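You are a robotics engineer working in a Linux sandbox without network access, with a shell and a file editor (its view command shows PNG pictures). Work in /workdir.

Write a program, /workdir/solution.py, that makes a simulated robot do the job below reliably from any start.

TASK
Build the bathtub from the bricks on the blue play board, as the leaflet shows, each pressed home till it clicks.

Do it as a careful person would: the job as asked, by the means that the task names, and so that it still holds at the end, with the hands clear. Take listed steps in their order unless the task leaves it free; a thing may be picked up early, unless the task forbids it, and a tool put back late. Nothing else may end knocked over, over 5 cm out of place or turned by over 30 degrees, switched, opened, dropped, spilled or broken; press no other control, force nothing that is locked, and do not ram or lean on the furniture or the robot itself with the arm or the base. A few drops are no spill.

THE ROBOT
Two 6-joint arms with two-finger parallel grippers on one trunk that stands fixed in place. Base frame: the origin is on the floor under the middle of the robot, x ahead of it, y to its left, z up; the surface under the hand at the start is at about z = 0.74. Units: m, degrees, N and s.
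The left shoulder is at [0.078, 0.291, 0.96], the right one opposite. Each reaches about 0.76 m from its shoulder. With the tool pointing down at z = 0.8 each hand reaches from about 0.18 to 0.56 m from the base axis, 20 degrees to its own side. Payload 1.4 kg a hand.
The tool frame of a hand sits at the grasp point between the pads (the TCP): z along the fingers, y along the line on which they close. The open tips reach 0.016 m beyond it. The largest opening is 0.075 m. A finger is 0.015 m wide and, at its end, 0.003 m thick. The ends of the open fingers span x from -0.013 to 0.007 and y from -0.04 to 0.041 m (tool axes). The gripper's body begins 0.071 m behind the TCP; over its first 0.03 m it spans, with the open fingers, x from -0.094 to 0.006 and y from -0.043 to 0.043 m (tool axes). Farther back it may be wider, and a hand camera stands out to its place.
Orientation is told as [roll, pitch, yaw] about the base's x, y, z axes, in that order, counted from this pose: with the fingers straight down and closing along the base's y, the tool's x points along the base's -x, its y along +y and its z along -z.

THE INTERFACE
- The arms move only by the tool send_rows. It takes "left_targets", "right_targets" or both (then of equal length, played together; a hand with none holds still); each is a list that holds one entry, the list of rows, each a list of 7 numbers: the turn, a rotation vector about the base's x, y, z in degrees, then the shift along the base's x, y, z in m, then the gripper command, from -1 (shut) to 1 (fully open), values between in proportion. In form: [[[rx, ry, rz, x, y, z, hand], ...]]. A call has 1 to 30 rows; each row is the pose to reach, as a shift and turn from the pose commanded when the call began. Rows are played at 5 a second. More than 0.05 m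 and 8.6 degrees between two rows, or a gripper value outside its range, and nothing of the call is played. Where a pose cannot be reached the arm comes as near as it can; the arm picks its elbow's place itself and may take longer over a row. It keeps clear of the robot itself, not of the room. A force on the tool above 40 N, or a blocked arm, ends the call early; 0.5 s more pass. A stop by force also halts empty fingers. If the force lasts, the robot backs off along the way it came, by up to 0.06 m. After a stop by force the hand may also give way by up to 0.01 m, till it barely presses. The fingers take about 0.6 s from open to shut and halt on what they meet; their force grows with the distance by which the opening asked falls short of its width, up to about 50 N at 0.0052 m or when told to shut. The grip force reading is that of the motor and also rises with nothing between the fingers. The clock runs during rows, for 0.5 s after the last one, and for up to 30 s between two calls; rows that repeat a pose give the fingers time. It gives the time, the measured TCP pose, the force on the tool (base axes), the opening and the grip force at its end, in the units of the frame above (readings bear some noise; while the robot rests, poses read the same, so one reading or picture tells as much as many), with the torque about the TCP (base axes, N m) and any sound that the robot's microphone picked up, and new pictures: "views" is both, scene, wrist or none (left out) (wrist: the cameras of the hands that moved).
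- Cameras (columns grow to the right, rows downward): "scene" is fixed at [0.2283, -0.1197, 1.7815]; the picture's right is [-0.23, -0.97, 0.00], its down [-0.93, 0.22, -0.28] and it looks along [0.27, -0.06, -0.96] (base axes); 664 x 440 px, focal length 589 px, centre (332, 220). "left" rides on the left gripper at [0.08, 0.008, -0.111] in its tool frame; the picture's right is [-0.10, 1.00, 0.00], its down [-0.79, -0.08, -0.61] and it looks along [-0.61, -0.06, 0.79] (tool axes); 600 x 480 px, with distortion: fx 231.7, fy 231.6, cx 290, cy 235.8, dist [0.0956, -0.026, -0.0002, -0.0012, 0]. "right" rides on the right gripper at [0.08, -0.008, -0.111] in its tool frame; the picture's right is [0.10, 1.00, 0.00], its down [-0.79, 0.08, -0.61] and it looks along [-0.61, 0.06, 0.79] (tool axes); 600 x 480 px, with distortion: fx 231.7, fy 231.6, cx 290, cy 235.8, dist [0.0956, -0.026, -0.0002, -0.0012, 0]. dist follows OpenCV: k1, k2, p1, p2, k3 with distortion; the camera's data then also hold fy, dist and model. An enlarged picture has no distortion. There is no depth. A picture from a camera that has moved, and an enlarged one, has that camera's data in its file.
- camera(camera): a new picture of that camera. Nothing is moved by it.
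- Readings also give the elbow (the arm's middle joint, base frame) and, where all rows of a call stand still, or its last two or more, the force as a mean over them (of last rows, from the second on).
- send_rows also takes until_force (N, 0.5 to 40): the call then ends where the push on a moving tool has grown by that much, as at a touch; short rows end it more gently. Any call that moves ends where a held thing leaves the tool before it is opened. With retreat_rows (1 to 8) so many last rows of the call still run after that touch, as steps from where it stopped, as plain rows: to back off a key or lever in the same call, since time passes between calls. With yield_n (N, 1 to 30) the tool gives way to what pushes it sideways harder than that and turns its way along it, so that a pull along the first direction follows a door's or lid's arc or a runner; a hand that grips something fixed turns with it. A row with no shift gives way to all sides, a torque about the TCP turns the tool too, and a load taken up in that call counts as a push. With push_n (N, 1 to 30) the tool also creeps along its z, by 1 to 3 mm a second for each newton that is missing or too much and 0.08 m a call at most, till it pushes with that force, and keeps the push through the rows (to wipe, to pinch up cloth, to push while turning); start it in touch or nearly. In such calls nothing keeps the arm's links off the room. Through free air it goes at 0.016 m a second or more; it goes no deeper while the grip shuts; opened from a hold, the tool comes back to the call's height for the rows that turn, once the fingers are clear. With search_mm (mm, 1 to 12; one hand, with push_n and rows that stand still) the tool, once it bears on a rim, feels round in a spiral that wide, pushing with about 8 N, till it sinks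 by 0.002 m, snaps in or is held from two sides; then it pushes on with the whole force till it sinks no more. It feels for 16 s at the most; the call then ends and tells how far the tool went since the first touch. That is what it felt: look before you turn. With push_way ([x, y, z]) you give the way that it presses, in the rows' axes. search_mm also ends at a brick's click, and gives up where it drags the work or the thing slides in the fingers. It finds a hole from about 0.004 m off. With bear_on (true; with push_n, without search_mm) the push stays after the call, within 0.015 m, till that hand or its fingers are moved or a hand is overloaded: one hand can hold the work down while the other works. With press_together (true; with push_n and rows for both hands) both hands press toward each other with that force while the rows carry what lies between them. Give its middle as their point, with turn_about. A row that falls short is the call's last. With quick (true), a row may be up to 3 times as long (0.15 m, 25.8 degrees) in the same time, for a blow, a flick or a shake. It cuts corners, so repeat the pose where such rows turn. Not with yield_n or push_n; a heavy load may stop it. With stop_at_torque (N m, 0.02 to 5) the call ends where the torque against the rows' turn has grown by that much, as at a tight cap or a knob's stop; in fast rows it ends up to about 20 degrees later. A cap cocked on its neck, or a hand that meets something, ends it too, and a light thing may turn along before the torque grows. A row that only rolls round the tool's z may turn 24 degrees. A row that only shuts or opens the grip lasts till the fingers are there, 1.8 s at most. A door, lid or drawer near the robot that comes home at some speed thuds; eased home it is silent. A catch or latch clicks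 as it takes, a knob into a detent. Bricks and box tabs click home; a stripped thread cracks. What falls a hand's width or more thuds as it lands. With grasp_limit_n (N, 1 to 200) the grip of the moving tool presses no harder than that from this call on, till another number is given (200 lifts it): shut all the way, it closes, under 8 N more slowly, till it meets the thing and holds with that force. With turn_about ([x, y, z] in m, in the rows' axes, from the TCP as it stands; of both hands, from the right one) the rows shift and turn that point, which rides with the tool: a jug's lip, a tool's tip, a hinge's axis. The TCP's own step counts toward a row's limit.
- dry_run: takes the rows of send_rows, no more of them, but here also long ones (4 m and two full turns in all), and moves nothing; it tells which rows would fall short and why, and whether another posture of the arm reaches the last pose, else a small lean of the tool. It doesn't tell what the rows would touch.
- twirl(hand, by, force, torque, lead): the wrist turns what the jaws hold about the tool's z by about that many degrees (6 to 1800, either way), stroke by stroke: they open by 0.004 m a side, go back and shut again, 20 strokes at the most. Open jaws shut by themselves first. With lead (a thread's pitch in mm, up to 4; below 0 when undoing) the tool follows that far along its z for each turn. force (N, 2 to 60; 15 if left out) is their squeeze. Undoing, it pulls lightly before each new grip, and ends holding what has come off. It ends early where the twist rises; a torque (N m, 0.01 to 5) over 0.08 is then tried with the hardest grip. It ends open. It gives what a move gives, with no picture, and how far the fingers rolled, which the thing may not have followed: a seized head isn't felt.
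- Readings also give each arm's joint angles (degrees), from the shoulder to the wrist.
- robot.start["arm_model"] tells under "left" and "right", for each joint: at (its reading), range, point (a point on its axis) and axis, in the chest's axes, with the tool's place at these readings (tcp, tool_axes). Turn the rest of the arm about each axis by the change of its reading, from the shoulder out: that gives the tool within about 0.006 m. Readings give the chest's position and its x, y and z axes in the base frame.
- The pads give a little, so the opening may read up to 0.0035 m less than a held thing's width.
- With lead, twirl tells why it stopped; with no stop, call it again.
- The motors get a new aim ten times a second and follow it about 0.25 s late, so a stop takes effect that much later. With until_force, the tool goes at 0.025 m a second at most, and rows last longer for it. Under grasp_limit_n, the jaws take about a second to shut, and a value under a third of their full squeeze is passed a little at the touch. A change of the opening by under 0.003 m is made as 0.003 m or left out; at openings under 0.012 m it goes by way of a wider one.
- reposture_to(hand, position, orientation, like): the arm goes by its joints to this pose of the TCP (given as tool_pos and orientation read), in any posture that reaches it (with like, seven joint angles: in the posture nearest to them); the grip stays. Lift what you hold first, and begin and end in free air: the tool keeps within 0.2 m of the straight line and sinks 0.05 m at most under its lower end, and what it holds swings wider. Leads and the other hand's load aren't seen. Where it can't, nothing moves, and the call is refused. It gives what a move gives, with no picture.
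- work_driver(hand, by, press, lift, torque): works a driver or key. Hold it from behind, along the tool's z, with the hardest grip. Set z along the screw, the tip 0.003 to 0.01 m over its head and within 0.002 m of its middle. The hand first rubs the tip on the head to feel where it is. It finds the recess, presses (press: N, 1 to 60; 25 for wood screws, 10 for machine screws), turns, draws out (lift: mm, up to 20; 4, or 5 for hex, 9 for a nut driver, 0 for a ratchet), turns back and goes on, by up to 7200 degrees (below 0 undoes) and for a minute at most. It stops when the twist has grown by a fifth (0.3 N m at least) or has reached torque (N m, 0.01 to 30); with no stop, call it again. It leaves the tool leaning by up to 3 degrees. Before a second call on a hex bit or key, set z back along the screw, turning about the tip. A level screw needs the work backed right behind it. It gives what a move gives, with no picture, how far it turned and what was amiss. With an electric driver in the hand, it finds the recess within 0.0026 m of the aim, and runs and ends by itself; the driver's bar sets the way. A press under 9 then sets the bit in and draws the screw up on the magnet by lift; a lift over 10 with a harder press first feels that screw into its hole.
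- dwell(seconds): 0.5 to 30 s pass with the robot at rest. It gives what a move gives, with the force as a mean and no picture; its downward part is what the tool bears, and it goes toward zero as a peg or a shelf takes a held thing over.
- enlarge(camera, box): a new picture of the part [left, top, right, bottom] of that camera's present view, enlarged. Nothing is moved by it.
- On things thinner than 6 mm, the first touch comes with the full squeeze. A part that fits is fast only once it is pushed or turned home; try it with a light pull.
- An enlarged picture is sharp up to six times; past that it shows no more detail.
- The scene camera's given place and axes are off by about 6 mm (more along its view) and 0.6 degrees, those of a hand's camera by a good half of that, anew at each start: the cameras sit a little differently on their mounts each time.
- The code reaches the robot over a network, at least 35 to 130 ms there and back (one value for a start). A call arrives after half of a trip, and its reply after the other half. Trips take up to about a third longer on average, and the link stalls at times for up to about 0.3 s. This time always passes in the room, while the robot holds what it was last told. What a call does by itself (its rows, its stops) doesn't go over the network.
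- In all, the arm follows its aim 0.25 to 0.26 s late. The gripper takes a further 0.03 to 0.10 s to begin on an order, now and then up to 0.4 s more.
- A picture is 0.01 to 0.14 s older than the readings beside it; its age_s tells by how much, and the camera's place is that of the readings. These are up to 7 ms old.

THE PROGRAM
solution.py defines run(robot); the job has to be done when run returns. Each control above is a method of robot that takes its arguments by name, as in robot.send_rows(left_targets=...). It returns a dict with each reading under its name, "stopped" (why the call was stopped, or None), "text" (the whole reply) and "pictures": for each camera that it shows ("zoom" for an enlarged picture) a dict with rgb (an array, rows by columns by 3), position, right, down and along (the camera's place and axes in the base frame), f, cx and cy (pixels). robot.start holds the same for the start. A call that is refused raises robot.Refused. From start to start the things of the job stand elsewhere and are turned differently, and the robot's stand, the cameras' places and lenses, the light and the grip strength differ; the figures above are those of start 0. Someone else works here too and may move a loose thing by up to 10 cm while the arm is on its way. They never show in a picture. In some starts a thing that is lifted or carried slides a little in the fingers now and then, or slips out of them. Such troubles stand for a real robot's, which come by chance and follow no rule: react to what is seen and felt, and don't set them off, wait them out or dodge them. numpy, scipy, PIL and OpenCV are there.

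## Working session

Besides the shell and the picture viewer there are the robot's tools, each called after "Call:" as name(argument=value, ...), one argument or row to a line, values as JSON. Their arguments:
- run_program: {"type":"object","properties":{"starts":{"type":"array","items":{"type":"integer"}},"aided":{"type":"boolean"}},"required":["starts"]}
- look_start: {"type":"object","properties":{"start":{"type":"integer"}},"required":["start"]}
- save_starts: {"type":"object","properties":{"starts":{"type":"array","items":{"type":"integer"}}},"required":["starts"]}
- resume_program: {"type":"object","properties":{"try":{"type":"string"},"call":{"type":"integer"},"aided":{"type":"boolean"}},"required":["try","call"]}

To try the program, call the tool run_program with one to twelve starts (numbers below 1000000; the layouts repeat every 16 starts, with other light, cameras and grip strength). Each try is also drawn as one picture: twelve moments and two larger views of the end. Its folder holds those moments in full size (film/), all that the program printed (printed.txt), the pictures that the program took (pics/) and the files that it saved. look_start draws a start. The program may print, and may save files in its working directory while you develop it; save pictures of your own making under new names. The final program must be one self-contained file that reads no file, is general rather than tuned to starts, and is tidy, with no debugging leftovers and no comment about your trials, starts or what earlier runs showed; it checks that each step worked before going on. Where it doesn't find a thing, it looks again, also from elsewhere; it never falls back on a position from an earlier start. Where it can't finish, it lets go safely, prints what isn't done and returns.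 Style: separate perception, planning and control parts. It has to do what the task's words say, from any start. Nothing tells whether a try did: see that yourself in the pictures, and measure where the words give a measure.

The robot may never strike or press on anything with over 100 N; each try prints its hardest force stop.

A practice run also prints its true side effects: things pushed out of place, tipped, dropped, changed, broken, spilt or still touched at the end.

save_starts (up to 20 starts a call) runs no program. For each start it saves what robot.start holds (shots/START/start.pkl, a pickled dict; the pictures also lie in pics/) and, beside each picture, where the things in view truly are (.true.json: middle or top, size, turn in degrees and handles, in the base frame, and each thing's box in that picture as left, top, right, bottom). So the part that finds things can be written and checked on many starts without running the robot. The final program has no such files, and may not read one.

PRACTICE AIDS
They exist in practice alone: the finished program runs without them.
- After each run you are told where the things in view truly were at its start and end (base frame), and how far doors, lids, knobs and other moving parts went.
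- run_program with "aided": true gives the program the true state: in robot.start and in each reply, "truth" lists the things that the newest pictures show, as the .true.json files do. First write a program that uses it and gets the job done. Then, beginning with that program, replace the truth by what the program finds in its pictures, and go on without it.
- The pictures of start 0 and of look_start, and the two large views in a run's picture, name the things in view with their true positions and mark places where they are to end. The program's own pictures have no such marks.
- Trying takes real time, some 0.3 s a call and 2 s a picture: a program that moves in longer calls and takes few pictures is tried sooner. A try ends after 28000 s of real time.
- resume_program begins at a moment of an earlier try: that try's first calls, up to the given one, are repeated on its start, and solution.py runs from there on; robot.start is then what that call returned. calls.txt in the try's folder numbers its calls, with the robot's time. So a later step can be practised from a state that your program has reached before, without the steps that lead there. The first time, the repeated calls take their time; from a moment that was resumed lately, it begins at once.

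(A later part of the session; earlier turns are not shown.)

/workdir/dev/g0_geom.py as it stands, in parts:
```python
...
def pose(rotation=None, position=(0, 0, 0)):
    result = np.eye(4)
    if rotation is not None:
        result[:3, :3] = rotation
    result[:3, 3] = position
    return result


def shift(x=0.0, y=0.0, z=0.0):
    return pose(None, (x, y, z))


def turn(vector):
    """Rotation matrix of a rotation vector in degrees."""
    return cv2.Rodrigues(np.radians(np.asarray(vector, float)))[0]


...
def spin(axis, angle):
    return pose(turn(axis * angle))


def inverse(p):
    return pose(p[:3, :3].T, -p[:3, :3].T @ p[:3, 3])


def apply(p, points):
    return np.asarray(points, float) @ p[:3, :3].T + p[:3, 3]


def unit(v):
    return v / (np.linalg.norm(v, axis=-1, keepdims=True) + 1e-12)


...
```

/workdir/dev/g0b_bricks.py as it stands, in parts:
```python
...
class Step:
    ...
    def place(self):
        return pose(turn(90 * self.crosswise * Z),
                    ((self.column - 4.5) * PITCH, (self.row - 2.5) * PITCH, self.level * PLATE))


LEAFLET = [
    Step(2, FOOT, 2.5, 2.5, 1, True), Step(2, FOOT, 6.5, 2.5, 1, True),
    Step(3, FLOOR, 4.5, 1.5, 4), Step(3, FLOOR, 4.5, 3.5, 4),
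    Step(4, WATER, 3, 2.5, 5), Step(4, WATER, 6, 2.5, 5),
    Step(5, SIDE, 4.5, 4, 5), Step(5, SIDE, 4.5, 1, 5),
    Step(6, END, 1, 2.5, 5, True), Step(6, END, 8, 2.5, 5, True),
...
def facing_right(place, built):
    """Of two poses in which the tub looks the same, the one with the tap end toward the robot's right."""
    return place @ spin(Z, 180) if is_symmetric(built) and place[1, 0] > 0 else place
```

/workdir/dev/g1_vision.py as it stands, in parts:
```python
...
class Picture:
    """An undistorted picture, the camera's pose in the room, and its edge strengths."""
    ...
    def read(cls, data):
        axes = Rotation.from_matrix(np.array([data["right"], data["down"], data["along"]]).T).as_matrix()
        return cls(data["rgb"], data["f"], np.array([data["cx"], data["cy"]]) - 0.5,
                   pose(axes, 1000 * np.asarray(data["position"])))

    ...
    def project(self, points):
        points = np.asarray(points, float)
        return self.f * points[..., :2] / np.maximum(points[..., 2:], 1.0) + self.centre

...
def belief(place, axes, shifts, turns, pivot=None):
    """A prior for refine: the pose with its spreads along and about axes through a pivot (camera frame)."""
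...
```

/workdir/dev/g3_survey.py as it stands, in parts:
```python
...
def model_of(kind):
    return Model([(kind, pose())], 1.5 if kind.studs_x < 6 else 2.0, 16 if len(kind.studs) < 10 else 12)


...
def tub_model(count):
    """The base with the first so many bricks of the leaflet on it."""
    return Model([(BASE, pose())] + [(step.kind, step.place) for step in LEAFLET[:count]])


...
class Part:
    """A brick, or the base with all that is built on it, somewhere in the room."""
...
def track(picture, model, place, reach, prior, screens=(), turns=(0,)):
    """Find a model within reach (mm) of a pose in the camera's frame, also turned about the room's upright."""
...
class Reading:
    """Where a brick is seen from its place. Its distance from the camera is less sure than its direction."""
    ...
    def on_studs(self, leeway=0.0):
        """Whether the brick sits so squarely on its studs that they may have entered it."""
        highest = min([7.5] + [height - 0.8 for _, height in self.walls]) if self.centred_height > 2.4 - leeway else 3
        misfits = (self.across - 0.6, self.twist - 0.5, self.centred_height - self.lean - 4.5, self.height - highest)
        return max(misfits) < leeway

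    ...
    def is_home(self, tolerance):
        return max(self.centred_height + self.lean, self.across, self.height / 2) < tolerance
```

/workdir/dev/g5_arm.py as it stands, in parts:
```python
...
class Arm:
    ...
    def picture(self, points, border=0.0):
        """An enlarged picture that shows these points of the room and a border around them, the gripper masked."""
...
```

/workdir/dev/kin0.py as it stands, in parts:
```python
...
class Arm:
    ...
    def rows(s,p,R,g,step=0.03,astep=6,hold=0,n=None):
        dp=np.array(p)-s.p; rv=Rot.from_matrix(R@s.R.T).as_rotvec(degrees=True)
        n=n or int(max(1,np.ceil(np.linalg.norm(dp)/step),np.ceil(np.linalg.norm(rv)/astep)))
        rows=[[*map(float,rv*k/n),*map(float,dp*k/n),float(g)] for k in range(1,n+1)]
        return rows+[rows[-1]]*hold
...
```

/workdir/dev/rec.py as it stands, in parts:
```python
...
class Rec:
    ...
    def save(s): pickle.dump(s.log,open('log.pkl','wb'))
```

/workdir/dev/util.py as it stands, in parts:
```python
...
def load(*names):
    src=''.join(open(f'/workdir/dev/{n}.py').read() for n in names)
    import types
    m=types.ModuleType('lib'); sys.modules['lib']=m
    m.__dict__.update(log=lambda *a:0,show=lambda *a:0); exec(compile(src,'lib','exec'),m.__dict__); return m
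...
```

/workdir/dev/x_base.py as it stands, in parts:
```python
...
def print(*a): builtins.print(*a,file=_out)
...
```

View /tmp/m.jpg

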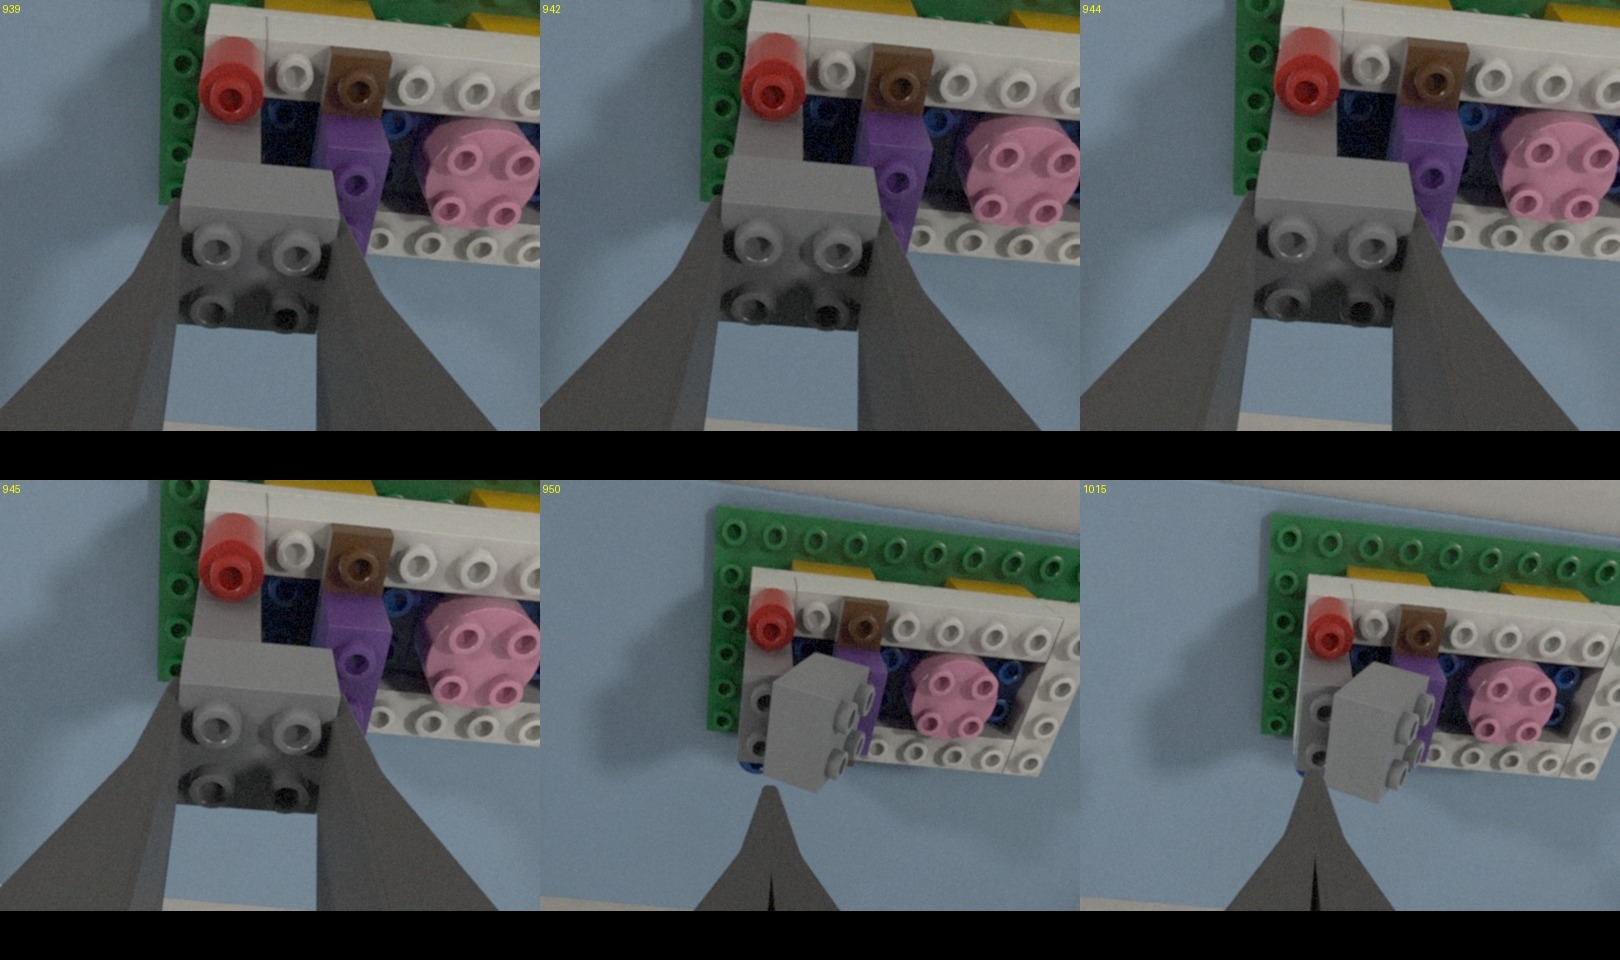

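```bash
mkdir -p /tmp/c; cd /tmp/c; cat > lib.py <<'E'
import sys,types,json,numpy as np,cv2,os,pickle,glob
from PIL import Image
np.set_printoptions(suppress=True,linewidth=200,precision=2)
D='/workdir/dev/'
src=''.join(open(D+f).read() for f in 'g0_geom.py g0b_bricks.py g1_vision.py g3_survey.py g2_kin.py g4_plan.py g5_arm.py g6_build.py'.split())
m=types.ModuleType('sol'); sys.modules['sol']=m; exec(compile(src,'sol','exec'),m.__dict__)
import time; m.time=time; m.T0=0
LAST={}
def show(p,f,t): LAST[t]=(p,f)
m.show=show; m.log=print; m.keep=lambda *a:None
def pic(run,n):
    p=f'/workdir/runs/{run}/pics/{n:03d}_zoom'; d=json.load(open(p+'.json')); d['rgb']=np.array(Image.open(p+'.png').convert('RGB')); return m.Picture.read(d)
def overlay(picture,fits,gamma=.7):
    img=((picture.rgb/255.)**gamma*255).astype(np.uint8)
    for fit in fits:
        px=picture.project(m.apply(fit.place,fit.rows[:,:3]))
        for p,s in zip(px,fit.support): cv2.circle(img,tuple((np.clip(p,-99,999)*16).round().astype(int).tolist()),9,(255,255,0) if s>.4 else (255,0,0),-1,cv2.LINE_AA,4)
    return img
def mont(imgs,cols=3,w=530,h=425,path='/tmp/m.jpg'):
    M=Image.new('RGB',(cols*w,((len(imgs)-1)//cols+1)*h))
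    for i,a in enumerate(imgs):
        im=Image.fromarray(a); im.thumbnail((w,h)); M.paste(im,(i%cols*w,i//cols*h))
    M.save(path,quality=90)
E
sed -n 1,400p /workdir/dev/g1_vision.py
```

```text
# =============================================================================
# Perception: fitting the edges of known shapes to pictures
# =============================================================================

OUTLINE, STUD_RIM, HOLE_RIM, STUD_SIDE = range(4)
GAMMA = 2.2


class Model:
    """Edges and solids of one brick or of several that are stacked square to each other."""

    def __init__(self, members, spacing=2.0, rim_points=12):
        self.members = members
        boxes, cylinders, edges = [], [], []
        for index, (kind, place) in enumerate(members):
            centre = place[:3, 3]
            half = np.abs(place[:3, :3] @ kind.half)
            top = centre[2] + kind.height
            if kind.round:
                cylinders.append([*centre[:2], half[0], centre[2], top, index, OUTLINE])
                count = int(2 * np.pi * half[0] / spacing)
                edges += [self._circle(centre[:2], z, half[0], count, OUTLINE, index) for z in (centre[2], top)]
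            else:
                low, high = centre - half * [1, 1, 0], centre + half * [1, 1, 2]
                boxes.append([low, high])
                edges += self._box_edges(low, high, spacing, index)
            for stud in apply(place, kind.studs):
                cylinders.append([*stud[:2], STUD_RADIUS, top, top + STUD_HEIGHT, index, STUD_SIDE])
                edges.append(self._circle(stud[:2], top + STUD_HEIGHT, STUD_RADIUS, rim_points, STUD_RIM, index))
                edges.append(self._circle(stud[:2], top + STUD_HEIGHT, HOLE_RADIUS, rim_points, HOLE_RIM, index))
        self.boxes = np.array(boxes, np.float32).reshape(-1, 2, 3)
        cylinders = np.array(cylinders, np.float32)
        feet = np.c_[cylinders[:, :2], cylinders[:, 3] + 1]
        self.cylinders = cylinders[~self._in_boxes(feet)]
        edges = np.vstack(edges)
        self.edges = edges[~self._in_boxes(edges[:, :3])]
        self.low, self.high = self.edges[:, :3].min(0), self.edges[:, :3].max(0)
        self.centre = (self.low + self.high) / 2
        self.corners = np.array(list(product(*zip(self.low, self.high))))

    @staticmethod
    def _circle(centre, z, radius, count, label, index):
        a = (np.arange(count) + 0.5) * 2 * np.pi / count
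        rows = np.zeros((count, 8))
        rows[:, 0], rows[:, 1], rows[:, 2] = centre[0] + radius * np.cos(a), centre[1] + radius * np.sin(a), z
        rows[:, 3], rows[:, 4], rows[:, 6], rows[:, 7] = -np.sin(a), np.cos(a), label, index
        return rows

    @staticmethod
    def _box_edges(low, high, spacing, index):
        result = []
        for axis in range(3):
            a, b = [i for i in range(3) if i != axis]
            count = max(2, int((high[axis] - low[axis] - 2) / spacing))
            for u in (low[a], high[a]):
                for v in (low[b], high[b]):
                    rows = np.zeros((count, 8))
                    rows[:, axis] = np.linspace(low[axis] + 1.5, high[axis] - 1.5, count)
                    rows[:, a], rows[:, b], rows[:, 3 + axis], rows[:, 7] = u, v, 1, index
                    result.append(rows)
        return result

    def _in_boxes(self, points):
        p = points[:, None]
        return ((p > self.boxes[:, 0] + 0.3) & (p < self.boxes[:, 1] - 0.3)).all(2).any(1)

    def hides(self, points, eye, grow=-0.12):
        """Which points the model's solids hide from the eye (both in the model's frame)."""
        p = np.asarray(points, np.float32)
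        d = unit(np.asarray(eye, np.float32) - p).astype(np.float32)
        d[np.abs(d) < 1e-6] = 1e-6
        hidden = np.zeros(len(p), bool)
        for low, high in self.boxes:
            t0, t1 = (low - grow - p) / d, (high + grow - p) / d
            leave = np.maximum(t0, t1).min(1)
            hidden |= (np.minimum(t0, t1).max(1) < leave) & (leave > 0)
        rest = np.flatnonzero(~hidden)
        p, d, c = p[rest, :, None], d[rest, :, None], self.cylinders.T
        ox, oy = p[:, 0] - c[0], p[:, 1] - c[1]
        flat = d[:, 0] ** 2 + d[:, 1] ** 2
        room = (c[2] + grow) ** 2 * flat - (ox * d[:, 1] - oy * d[:, 0]) ** 2
        i, j = np.nonzero(room > 0)
        p, d, flat = p[i, :, 0], d[i, :, 0], flat[i, 0]
        middle, reach = -(ox[i, j] * d[:, 0] + oy[i, j] * d[:, 1]) / flat, np.sqrt(room[i, j]) / flat
        t0, t1 = (c[3, j] - grow - p[:, 2]) / d[:, 2], (c[4, j] + grow - p[:, 2]) / d[:, 2]
        leave = np.minimum(middle + reach, np.maximum(t0, t1))
        hit = (np.maximum(middle - reach, np.minimum(t0, t1)) < leave) & (leave > 0)
        hidden[rest[i[hit]]] = True
        return hidden

    def facing(self, eye):
        """The model without the edges that are hidden from this eye."""
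        other = copy(self)
        other.edges = self.edges[~self.hides(self.edges[:, :3], eye)]
        return other

    def distance(self, points):
        """How far each point is from the model's solids (0 inside)."""
        p, c = np.asarray(points, np.float32)[:, None], self.cylinders
        outside = np.maximum(np.maximum(self.boxes[:, 0] - p, p - self.boxes[:, 1]), 0)
        aside = np.maximum(np.linalg.norm(p[..., :2] - c[:, :2], axis=2) - c[:, 2], 0)
        beyond = np.maximum(np.maximum(c[:, 3] - p[..., 2], p[..., 2] - c[:, 4]), 0)
        return np.c_[np.linalg.norm(outside, axis=2), np.hypot(aside, beyond)].min(1)

    def seen_from(self, eye):
        """Rows of (point, tangent, label, member) for all edges that face the eye."""
        rows = [self.edges]
        for shares, group in (([0.5], STUD_SIDE), (np.linspace(0.1, 0.9, 8), OUTLINE)):
            c = self.cylinders[self.cylinders[:, 6] == group]
            to_eye = eye[:2] - c[:, :2]
            base = np.arctan2(to_eye[:, 1], to_eye[:, 0])
            spread = np.arccos(np.clip(c[:, 2] / np.linalg.norm(to_eye, axis=1), 0, 1))
            for a in (base + spread, base - spread):
                for share in shares:
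                    side = np.zeros((len(c), 8))
                    side[:, 0], side[:, 1] = c[:, 0] + c[:, 2] * np.cos(a), c[:, 1] + c[:, 2] * np.sin(a)
                    side[:, 2], side[:, 5] = c[:, 3] + share * (c[:, 4] - c[:, 3]), 1
                    side[:, 6], side[:, 7] = group, c[:, 5]
                    rows.append(side)
        rows = np.vstack(rows)
        return rows[~self.hides(rows[:, :3], eye)]


class Picture:
    """An undistorted picture, the camera's pose in the room, and its edge strengths."""

    def __init__(self, rgb, f, centre, camera=None):
        self.rgb, self.f, self.centre, self.camera = np.ascontiguousarray(rgb), f, centre, camera
        self.size = np.array(self.rgb.shape[1::-1])
        self.smooth = cv2.GaussianBlur(self.rgb.astype(np.float32), (0, 0), 0.8) + 14
        self.light = cv2.GaussianBlur((self.rgb.astype(np.float32) + 14) ** GAMMA, (0, 0), 0.8)
        self.blocked = np.zeros(self.rgb.shape[:2], np.uint8)
        self.token, self._responses = object(), {}

    @classmethod
    def read(cls, data):
        axes = Rotation.from_matrix(np.array([data["right"], data["down"], data["along"]]).T).as_matrix()
        return cls(data["rgb"], data["f"], np.array([data["cx"], data["cy"]]) - 0.5,
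                   pose(axes, 1000 * np.asarray(data["position"])))

    def masked(self, blocked):
        """The same picture with other pixels left out."""
        other = copy(self)
        other.blocked, other._responses = blocked, {}
        return other

    def project(self, points):
        points = np.asarray(points, float)
        return self.f * points[..., :2] / np.maximum(points[..., 2:], 1.0) + self.centre

    def ray(self, pixels):
        flat = (np.asarray(pixels, float) - self.centre) / self.f
        return np.concatenate([flat, np.ones_like(flat[..., :1])], -1)

    def usable(self, pixels, margin=3):
        inside = ((pixels >= margin) & (pixels < self.size - margin)).all(-1)
        at = np.clip(pixels.round().astype(int), 0, self.size - 1)
        return inside & (self.blocked[at[..., 1], at[..., 0]] == 0)

    def sample(self, image, pixels):
        return cv2.remap(image, pixels.astype(np.float32), None, cv2.INTER_LINEAR, borderMode=cv2.BORDER_REPLICATE)

    def responses(self, step):
        """For eight directions: how clearly an edge with that normal runs through each cell."""
        if step not in self._responses:
            small = np.log(cv2.GaussianBlur(self.smooth, (0, 0), max(0.3, 0.35 * step)))
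            gx, gy = cv2.Sobel(small, cv2.CV_32F, 1, 0, scale=1 / 8), cv2.Sobel(small, cv2.CV_32F, 0, 1, scale=1 / 8)
            xx, yy, xy = [cv2.transform(v, np.ones((1, 3), np.float32) / 3) for v in (gx * gx, gy * gy, gx * gy)]
            scale = (self.blocked == 0) / (xx + yy + (0.02 / step ** 0.5) ** 2)
            fields = [cv2.resize((v * scale).astype(np.float32), None, fx=1 / step, fy=1 / step,
                                 interpolation=cv2.INTER_AREA) for v in (xx - yy, 2 * xy)]
            a = np.arange(8) * np.pi / 4
            self._responses[step] = np.array([fields[0] * np.float32(np.cos(t)) + fields[1] * np.float32(np.sin(t))
                                              for t in a])
        return self._responses[step]


def project_edges(picture, rows, place):
    """Camera points, pixels and picture normals of edge rows of a model at this pose."""
    points = apply(place, rows[:, :3])
    pixels = picture.project(points)
    tangents = picture.project(points + 0.1 * rows[:, 3:6] @ place[:3, :3].T) - pixels
    return points, pixels, unit(tangents[:, ::-1] * [1, -1])


def visible_edges(picture, model, place, screens=()):
    """Edge rows of the model that show in the picture; screens are other (model, pose) pairs."""
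    rows = model.seen_from(inverse(place)[:3, 3])
    points = apply(place, rows[:, :3])
    keep = picture.usable(picture.project(points)) & (points[:, 2] > 20)
    for other, other_place in screens:
        back = inverse(other_place)
        keep[keep] = ~other.hides(apply(back, points[keep]), back[:3, 3], grow=0.6)
    return rows[keep]


@dataclass
class Fit:
    place: np.ndarray
    rows: np.ndarray
    support: np.ndarray
    information: np.ndarray

    @property
    def score(self):
        return float(self.support.mean()) if len(self.support) >= 12 else 0.0

    @property
    def weakest(self):
        """The score of the worst row or column of studs; it is low if the fit is a whole stud off."""
        scores = [self.score]
        for along in self.rows[:, :2].T if self.score else ():
            bands = ((along - along.min()) / PITCH).astype(int)
            scores += [self.support[bands == band].mean() for band in set(bands) if (bands == band).sum() >= 16]
        return min(scores)


def find_edges(picture, pixels, normals, reach):
    """Signed distance to the most likely edge along each normal, and that edge's contrast."""
    steps = np.arange(-reach - 2, reach + 3, dtype=np.float32)
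    profile = picture.sample(picture.light, pixels[:, None] + steps[None, :, None] * normals[:, None])
    profile /= profile.mean(1, keepdims=True)
    slope = np.sqrt(((profile[:, 2:] - profile[:, :-2]) ** 2).mean(2)) / (2 * GAMMA)
    before, here, after = slope[:, :-2], slope[:, 1:-1], slope[:, 2:]
    merit = ((here >= before) & (here > after)) * np.sqrt(here) * np.exp(-0.7 * (steps[2:-2] / reach) ** 2)
    index = np.arange(len(pixels)), merit.argmax(1)
    a, b, c = before[index], here[index], after[index]
    offset = steps[2:-2][index[1]] + np.clip(0.5 * (a - c) / np.minimum(a - 2 * b + c, -1e-9), -0.5, 0.5)
    return offset, b * (merit[index] > 0)


def adjust(sights, place, reach, prior):
    """One round of pulling edge rows onto the picture's edges; sights are (picture, rows) pairs."""
    matches = []
    for picture, rows in sights:
        _, pixels, normals = project_edges(picture, rows, place)
        offset, contrast = find_edges(picture, pixels, normals, reach)
        matches.append((picture, rows[:, :3], pixels + offset[:, None] * normals, normals, clarity(contrast)))
    for width in (0.8, 0.5, 0.35):
        information, pull = np.zeros((6, 6)), np.zeros(6)
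        for picture, model_points, found, normals, trust in matches:
            points = apply(place, model_points)
            miss = ((found - picture.project(points)) * normals).sum(1)
            along = picture.f / points[:, 2:] * np.c_[normals, -(normals * points[:, :2]).sum(1) / points[:, 2]]
            jacobian = np.c_[along, np.radians(np.cross(points - place[:3, 3], along))]
            weight = trust / (1 + (miss / (width * reach)) ** 2) ** 2 / (0.5 + 0.25 * reach) ** 2
            information += jacobian.T @ (weight[:, None] * jacobian)
            pull += jacobian.T @ (weight * miss)
        matrix = information + 0.02 * np.eye(6)
        if prior is not None:
            matrix, pull = matrix + prior[1], pull + prior[1] @ difference(prior[0], place)
        place = nudged(place, np.linalg.solve(matrix, pull))
    return place, information


def clarity(contrast):
    return contrast ** 2 / (contrast ** 2 + 0.012 ** 2)


def support_of(picture, rows, place):
    """For each edge row, from 0 to 1: whether the picture has an edge there."""
    if not len(rows):
        return np.zeros(0)
    _, pixels, normals = project_edges(picture, rows, place)
    offset, contrast = find_edges(picture, pixels, normals, 3)
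    return clarity(contrast) * np.exp(-0.5 * (offset / 1.0) ** 2)


def belief(place, axes, shifts, turns, pivot=None):
    """A prior for refine: the pose with its spreads along and about axes through a pivot (camera frame)."""
    lever = np.eye(6)
    if pivot is not None:
        lever[:3, 3:] = np.radians(np.cross(np.eye(3), pivot - place[:3, 3])).T
    scaled = np.kron(np.eye(2), axes.T) @ lever / np.r_[shifts, turns][:, None]
    return place, scaled.T @ scaled


def refine(picture, model, place, reaches=(6, 4, 3, 2), screens=(), prior=None):
    """Fit the model's pose (camera frame) to the picture's edges."""
    information, rows = np.zeros((6, 6)), None
    for number, reach in enumerate(reaches):
        if number % 2 == 0:
            rows = visible_edges(picture, model, place, screens)
        if len(rows) < 12:
            return Fit(place, rows, np.zeros(len(rows)), information)
        place, information = adjust([(picture, rows)], place, reach, prior)
    return Fit(place, rows, support_of(picture, rows, place), information)


def slide(picture, rows, place, reach, step, weights=None):
    """Edge agreement for every shift of the projected edges within reach (pixels)."""
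    cells = int(np.ceil(reach / step))
    maps = picture.responses(step)
    _, pixels, normals = project_edges(picture, rows, place)
    at = ((pixels + 0.5) / step - 0.5).round().astype(int)
    bins = np.round(np.arctan2(normals[:, 1], normals[:, 0]) / (np.pi / 8)).astype(int) % 8
    total = np.zeros((2 * cells + 1, 2 * cells + 1), np.float32)
    weights = np.ones(len(rows)) if weights is None else weights
    height, width = maps.shape[1:]
    for (x, y), b, w in zip(at.tolist(), bins.tolist(), weights.tolist()):
        x0, x1, y0, y1 = max(x - cells, 0), min(x + cells + 1, width), max(y - cells, 0), min(y + cells + 1, height)
        if x0 < x1 and y0 < y1:
            total[y0 - y + cells:y1 - y + cells, x0 - x + cells:x1 - x + cells] += w * maps[b, y0:y1, x0:x1]
    return total / max(weights.sum(), 1e-9)


def peaks(table, count, step):
    """The best local maxima of a table from slide, as (value, shift in pixels)."""
    rows, columns = np.nonzero(table >= cv2.dilate(table, np.ones((5, 5), np.uint8)))
    order = np.argsort(-table[rows, columns])[:count]
    return [(float(table[rows[i], columns[i]]), step * (np.array([columns[i], rows[i]]) - len(table) // 2))
            for i in order]


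def moved_in_view(picture, model, place, pixels):
    """The pose moved across the line of sight so that the model shows shifted by these pixels."""
    centre = apply(place, model.centre)
    return shift(*(np.asarray(pixels) * centre[2] / picture.f), 0) @ place


# A finger in the tool's frame; y counts outward from its pad.
TIP, WIDEST = 16.0, 75.0
FINGER_TIP_OUTER, FINGER_KINK, FINGER_ROOT = (6.6, 2.5, TIP), (5.9, 7.5, -10.8), (6.6, 29.6, -65.4)
FINGER_TIP_FRONT, FINGER_TIP_BACK, FINGER_BACK = (5.1, 0.0, 16.5), (-8.0, 0.0, 15.7), (-41.6, 1.4, -24.0)


def on_finger(points, opening, side):
    return (np.array(points, float) + [0, opening / 2, 0]) * [1, side, 1]


def finger_edges(opening):
    rows = []
    for side in (-1, 1):
        for a, b, shares in ((FINGER_TIP_OUTER, FINGER_KINK, np.linspace(0.12, 0.9, 14)),
                             (FINGER_KINK, FINGER_ROOT, np.linspace(0.08, 0.7, 14)),
                             (FINGER_TIP_FRONT, FINGER_TIP_BACK, np.linspace(0.2, 0.8, 4 * (opening > 50))),
                             (FINGER_TIP_OUTER, FINGER_TIP_FRONT, np.linspace(0.3, 0.7, 3))):
            a, b = on_finger([a, b], opening, side)
            rows += [[*(a + share * (b - a)), *unit(b - a), OUTLINE, 0] for share in shares]
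    return np.array(rows)


def locate_fingers(shots, guess):
    """The tool's pose in the hand camera's frame, from (picture, opening) pairs."""
    sights = []
    for picture, opening in shots:
        rows = finger_edges(opening)
        sights.append((picture, rows[picture.usable(picture.project(apply(guess, rows[:, :3])))]))
    prior, best = belief(guess, np.eye(3), (5, 5, 6), (0.25, 0.25, 0.25)), (0.0, guess)
    for depth in (-8, -4, 0, 4, 8):
        place = nudged(guess, np.r_[depth * unit(guess[:3, 3]), 0, 0, 0])
        table = sum(slide(picture, rows, place, 50, 2) for picture, rows in sights)
        place = shift(*peaks(table, 1, 2)[0][1] * (place[2, 3] + 10) / sights[0][0].f, 0) @ place
        for reach in (6, 4, 3, 2, 2):
            place = adjust(sights, place, reach, prior)[0]
        score = np.concatenate([support_of(picture, rows, place) for picture, rows in sights]).mean()
        best = max(best, (score, place), key=lambda entry: entry[0])
    return best


def gripper_mask(picture, tool, opening, inner_faces=True):
    """The pixels that the gripper covers; a held brick lies in front of the inner faces."""
    tip = [FINGER_TIP_OUTER, FINGER_TIP_FRONT, FINGER_KINK, (6, 0, -10.8)]
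    root = [FINGER_KINK, (6, 0, -10.8), FINGER_ROOT, (6.6, 2, -65.4)]
    if inner_faces:
        tip, root = tip + [FINGER_TIP_BACK, FINGER_BACK], root + [FINGER_BACK, (-80, 3, -62), (-80, 29, -62)]
    solids = [on_finger(part, opening, side) for part in (tip, root) for side in (-1, 1)]
    solids.append(np.array([(x, y, z) for x in (9, -94) for y in (-70, 70) for z in (-61, -75)], float))
    mask = np.zeros_like(picture.blocked)
    for solid in solids:
        corners = np.clip(picture.project(apply(tool, solid)), -2e4, 2e4).round().astype(np.int32)
        cv2.fillConvexPoly(mask, cv2.convexHull(corners), 1)
    margin = int(3 + 0.4 * picture.f / 150)
    return cv2.dilate(mask, np.ones((2 * margin + 1, 2 * margin + 1), np.uint8))


def finger_back(z):
    """Where a finger's slanted back is along the tool's x."""
    return FINGER_TIP_BACK[0] - 0.84 * (TIP - z)


class Fingers:
    """Screens those edges of a held brick that lie under the pads or behind the fingers."""

    def __init__(self, picture, tool, opening):
        self.tool, self.opening = tool, opening
        self.picture = picture.masked(gripper_mask(picture, tool, opening, inner_faces=False))

    def hides(self, points, eye, grow):
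        x, y, z = points.T
        pinched = (np.abs(np.abs(y) - self.opening / 2) < 1.5) & (z < TIP + 1) & (x > finger_back(z) - 1.5)
        return (x < 7.5) & (pinched | ~self.picture.usable(self.picture.project(apply(self.tool, points))))
```

```bash
cd /tmp/c; cat > a.py <<'E'
from lib import *
run='039_start100'; step=m.LEAFLET[17]; imgs=[]
tub=m.Part(m.BASE,m.facing_right(m.pose(m.turn(-89*m.Z),(498,-224,747)),17),m.tub_model(17))
for n in (935,937,939,942,944,945):
    p=pic(run,n); back=m.inverse(p.camera)
    # gripper mask: dark lower part
    mask=np.zeros(p.rgb.shape[:2],np.uint8); 
    if n>935: mask[170:,:400]=1; mask[300:,:]=1
    else: mask[230:,:400]=1; mask[330:]=1
    p.blocked=mask
    best=None
    for far in (0,-10,10,-20,20):
      for yaw in (0,-4,4):
        pl=back@tub.place@m.spin(m.Z,yaw); pl=m.shift(*far*m.unit(pl[:3,3]))@pl
        f=m.track(p,tub.model,pl,25,m.belief(pl,back[:3,:3],(15,15,10),(5,5,6)))
        if best is None or f.score>best.score: best=f
        if best.score>.72: break
      if best.score>.72: break
    T=best.place; p.blocked=0*mask
    mod=m.model_of(step.kind); bb=None
    for h in (0,4,8,14,20):
        pl=T@step.place@m.shift(0,0,h)
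        f=m.track(p,mod,pl,5,m.belief(pl,back[:3,:3],(5,5,5),(5,5,5)))
        if bb is None or f.score>bb.score: bb=f
    R=m.Reading(step,np.eye(4),m.inverse(T)@bb.place,m.inverse(T)[:3,3])
    print(n,'%.2f %.2f'%(best.score,bb.score),R.error,'h %.2f x %.2f lean %.2f'%(R.centred_height,R.across,R.lean),'astray',R.astray,'home',R.is_home(1.5),'on',R.on_studs(),'slope',R.slope)
    imgs.append(overlay(p,[best,bb]))
mont(imgs)
E
python a.py
```

```text
935 0.74 0.74 [ 0.55 -1.46 14.62 -0.7  -0.02 -0.16] h 12.58 x 0.42 lean 0.09 astray False home False on False slope [-0.07  0.74]
937 0.75 0.73 [ 0.76 -3.14  5.43 -1.   -0.13  0.  ] h 1.06 x 0.46 lean 0.12 astray False home False on False slope [-0.07  0.73]
939 0.76 0.70 [ 0.49 -2.43  4.29 -0.83  0.05 -0.13] h 0.94 x 0.26 lean 0.12 astray False home False on False slope [-0.07  0.73]
942 0.76 0.69 [ 0.56 -2.39  4.3  -0.67  0.03  0.09] h 1.00 x 0.33 lean 0.10 astray False home False on False slope [-0.07  0.73]
944 0.75 0.68 [ 0.26 -2.1   3.74  0.47  0.39  0.69] h 0.92 x 0.06 lean 0.12 astray False home False on False slope [-0.07  0.75]
945 0.75 0.71 [ 0.46 -2.28  3.95  0.38  0.03  0.37] h 0.86 x 0.24 lean 0.06 astray False home False on False slope [-0.07  0.75]
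```

View /tmp/m.jpg

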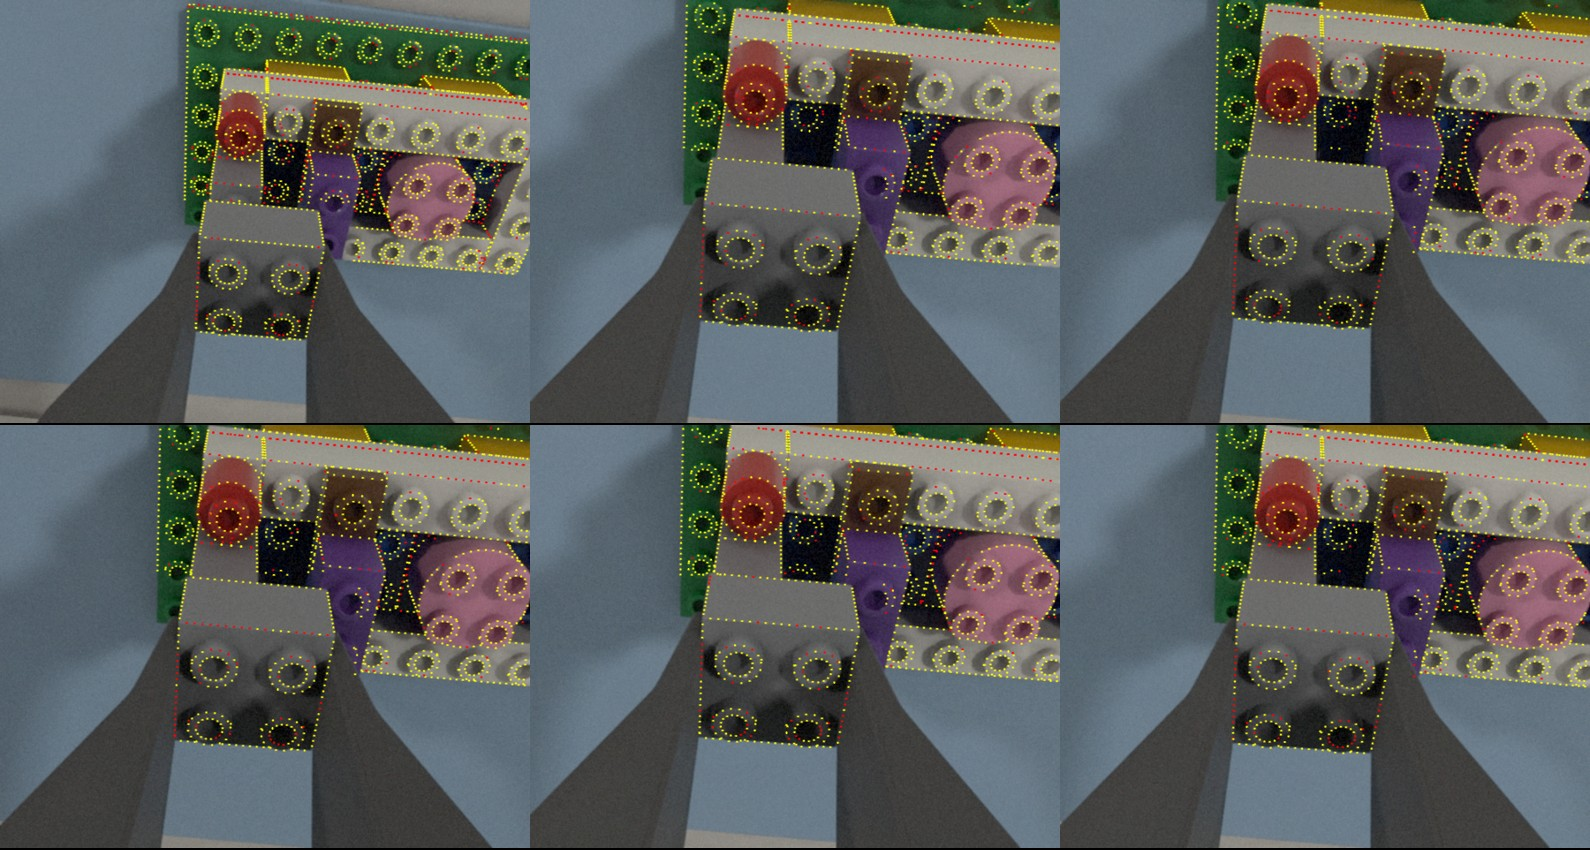

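```bash
cd /workdir/runs/039_start106; python - <<'E'
import glob,os,json
from PIL import Image, ImageDraw
import numpy as np
P=sorted(glob.glob('pics/*_zoom.png'),key=lambda p:int(os.path.basename(p).split('_')[0]))
L=[l.split() for l in open('calls.txt')]
en=[int(l[0]) for l in L if l[3]=='enlarge']; T={int(l[0]):float(l[1]) for l in L}
m=dict(zip(en,P))
s=''.join({'send_rows':'s','enlarge':'e','reposture_to':'R'}[l[3]] for l in L)
import re
sel=[x.start()+1+k for x in re.finditer('e+',s) if len(x.group())!=4 and T[x.start()+1]>530 for k in range(len(x.group()))]
print(len(sel))
M=Image.new('RGB',(9*178,8*145))
for i,c in enumerate(sel[:72]):
    im=Image.open(m[c]).convert('RGB'); im.thumbnail((177,144)); ImageDraw.Draw(im).text((3,3),f'{c} p{os.path.basename(m[c]).split("_")[0]} {T[c]:.0f}s',fill='yellow'); M.paste(im,(i%9*178,i//9*145))
M.save('/tmp/m.jpg',quality=90)
E
```

```text
92
```

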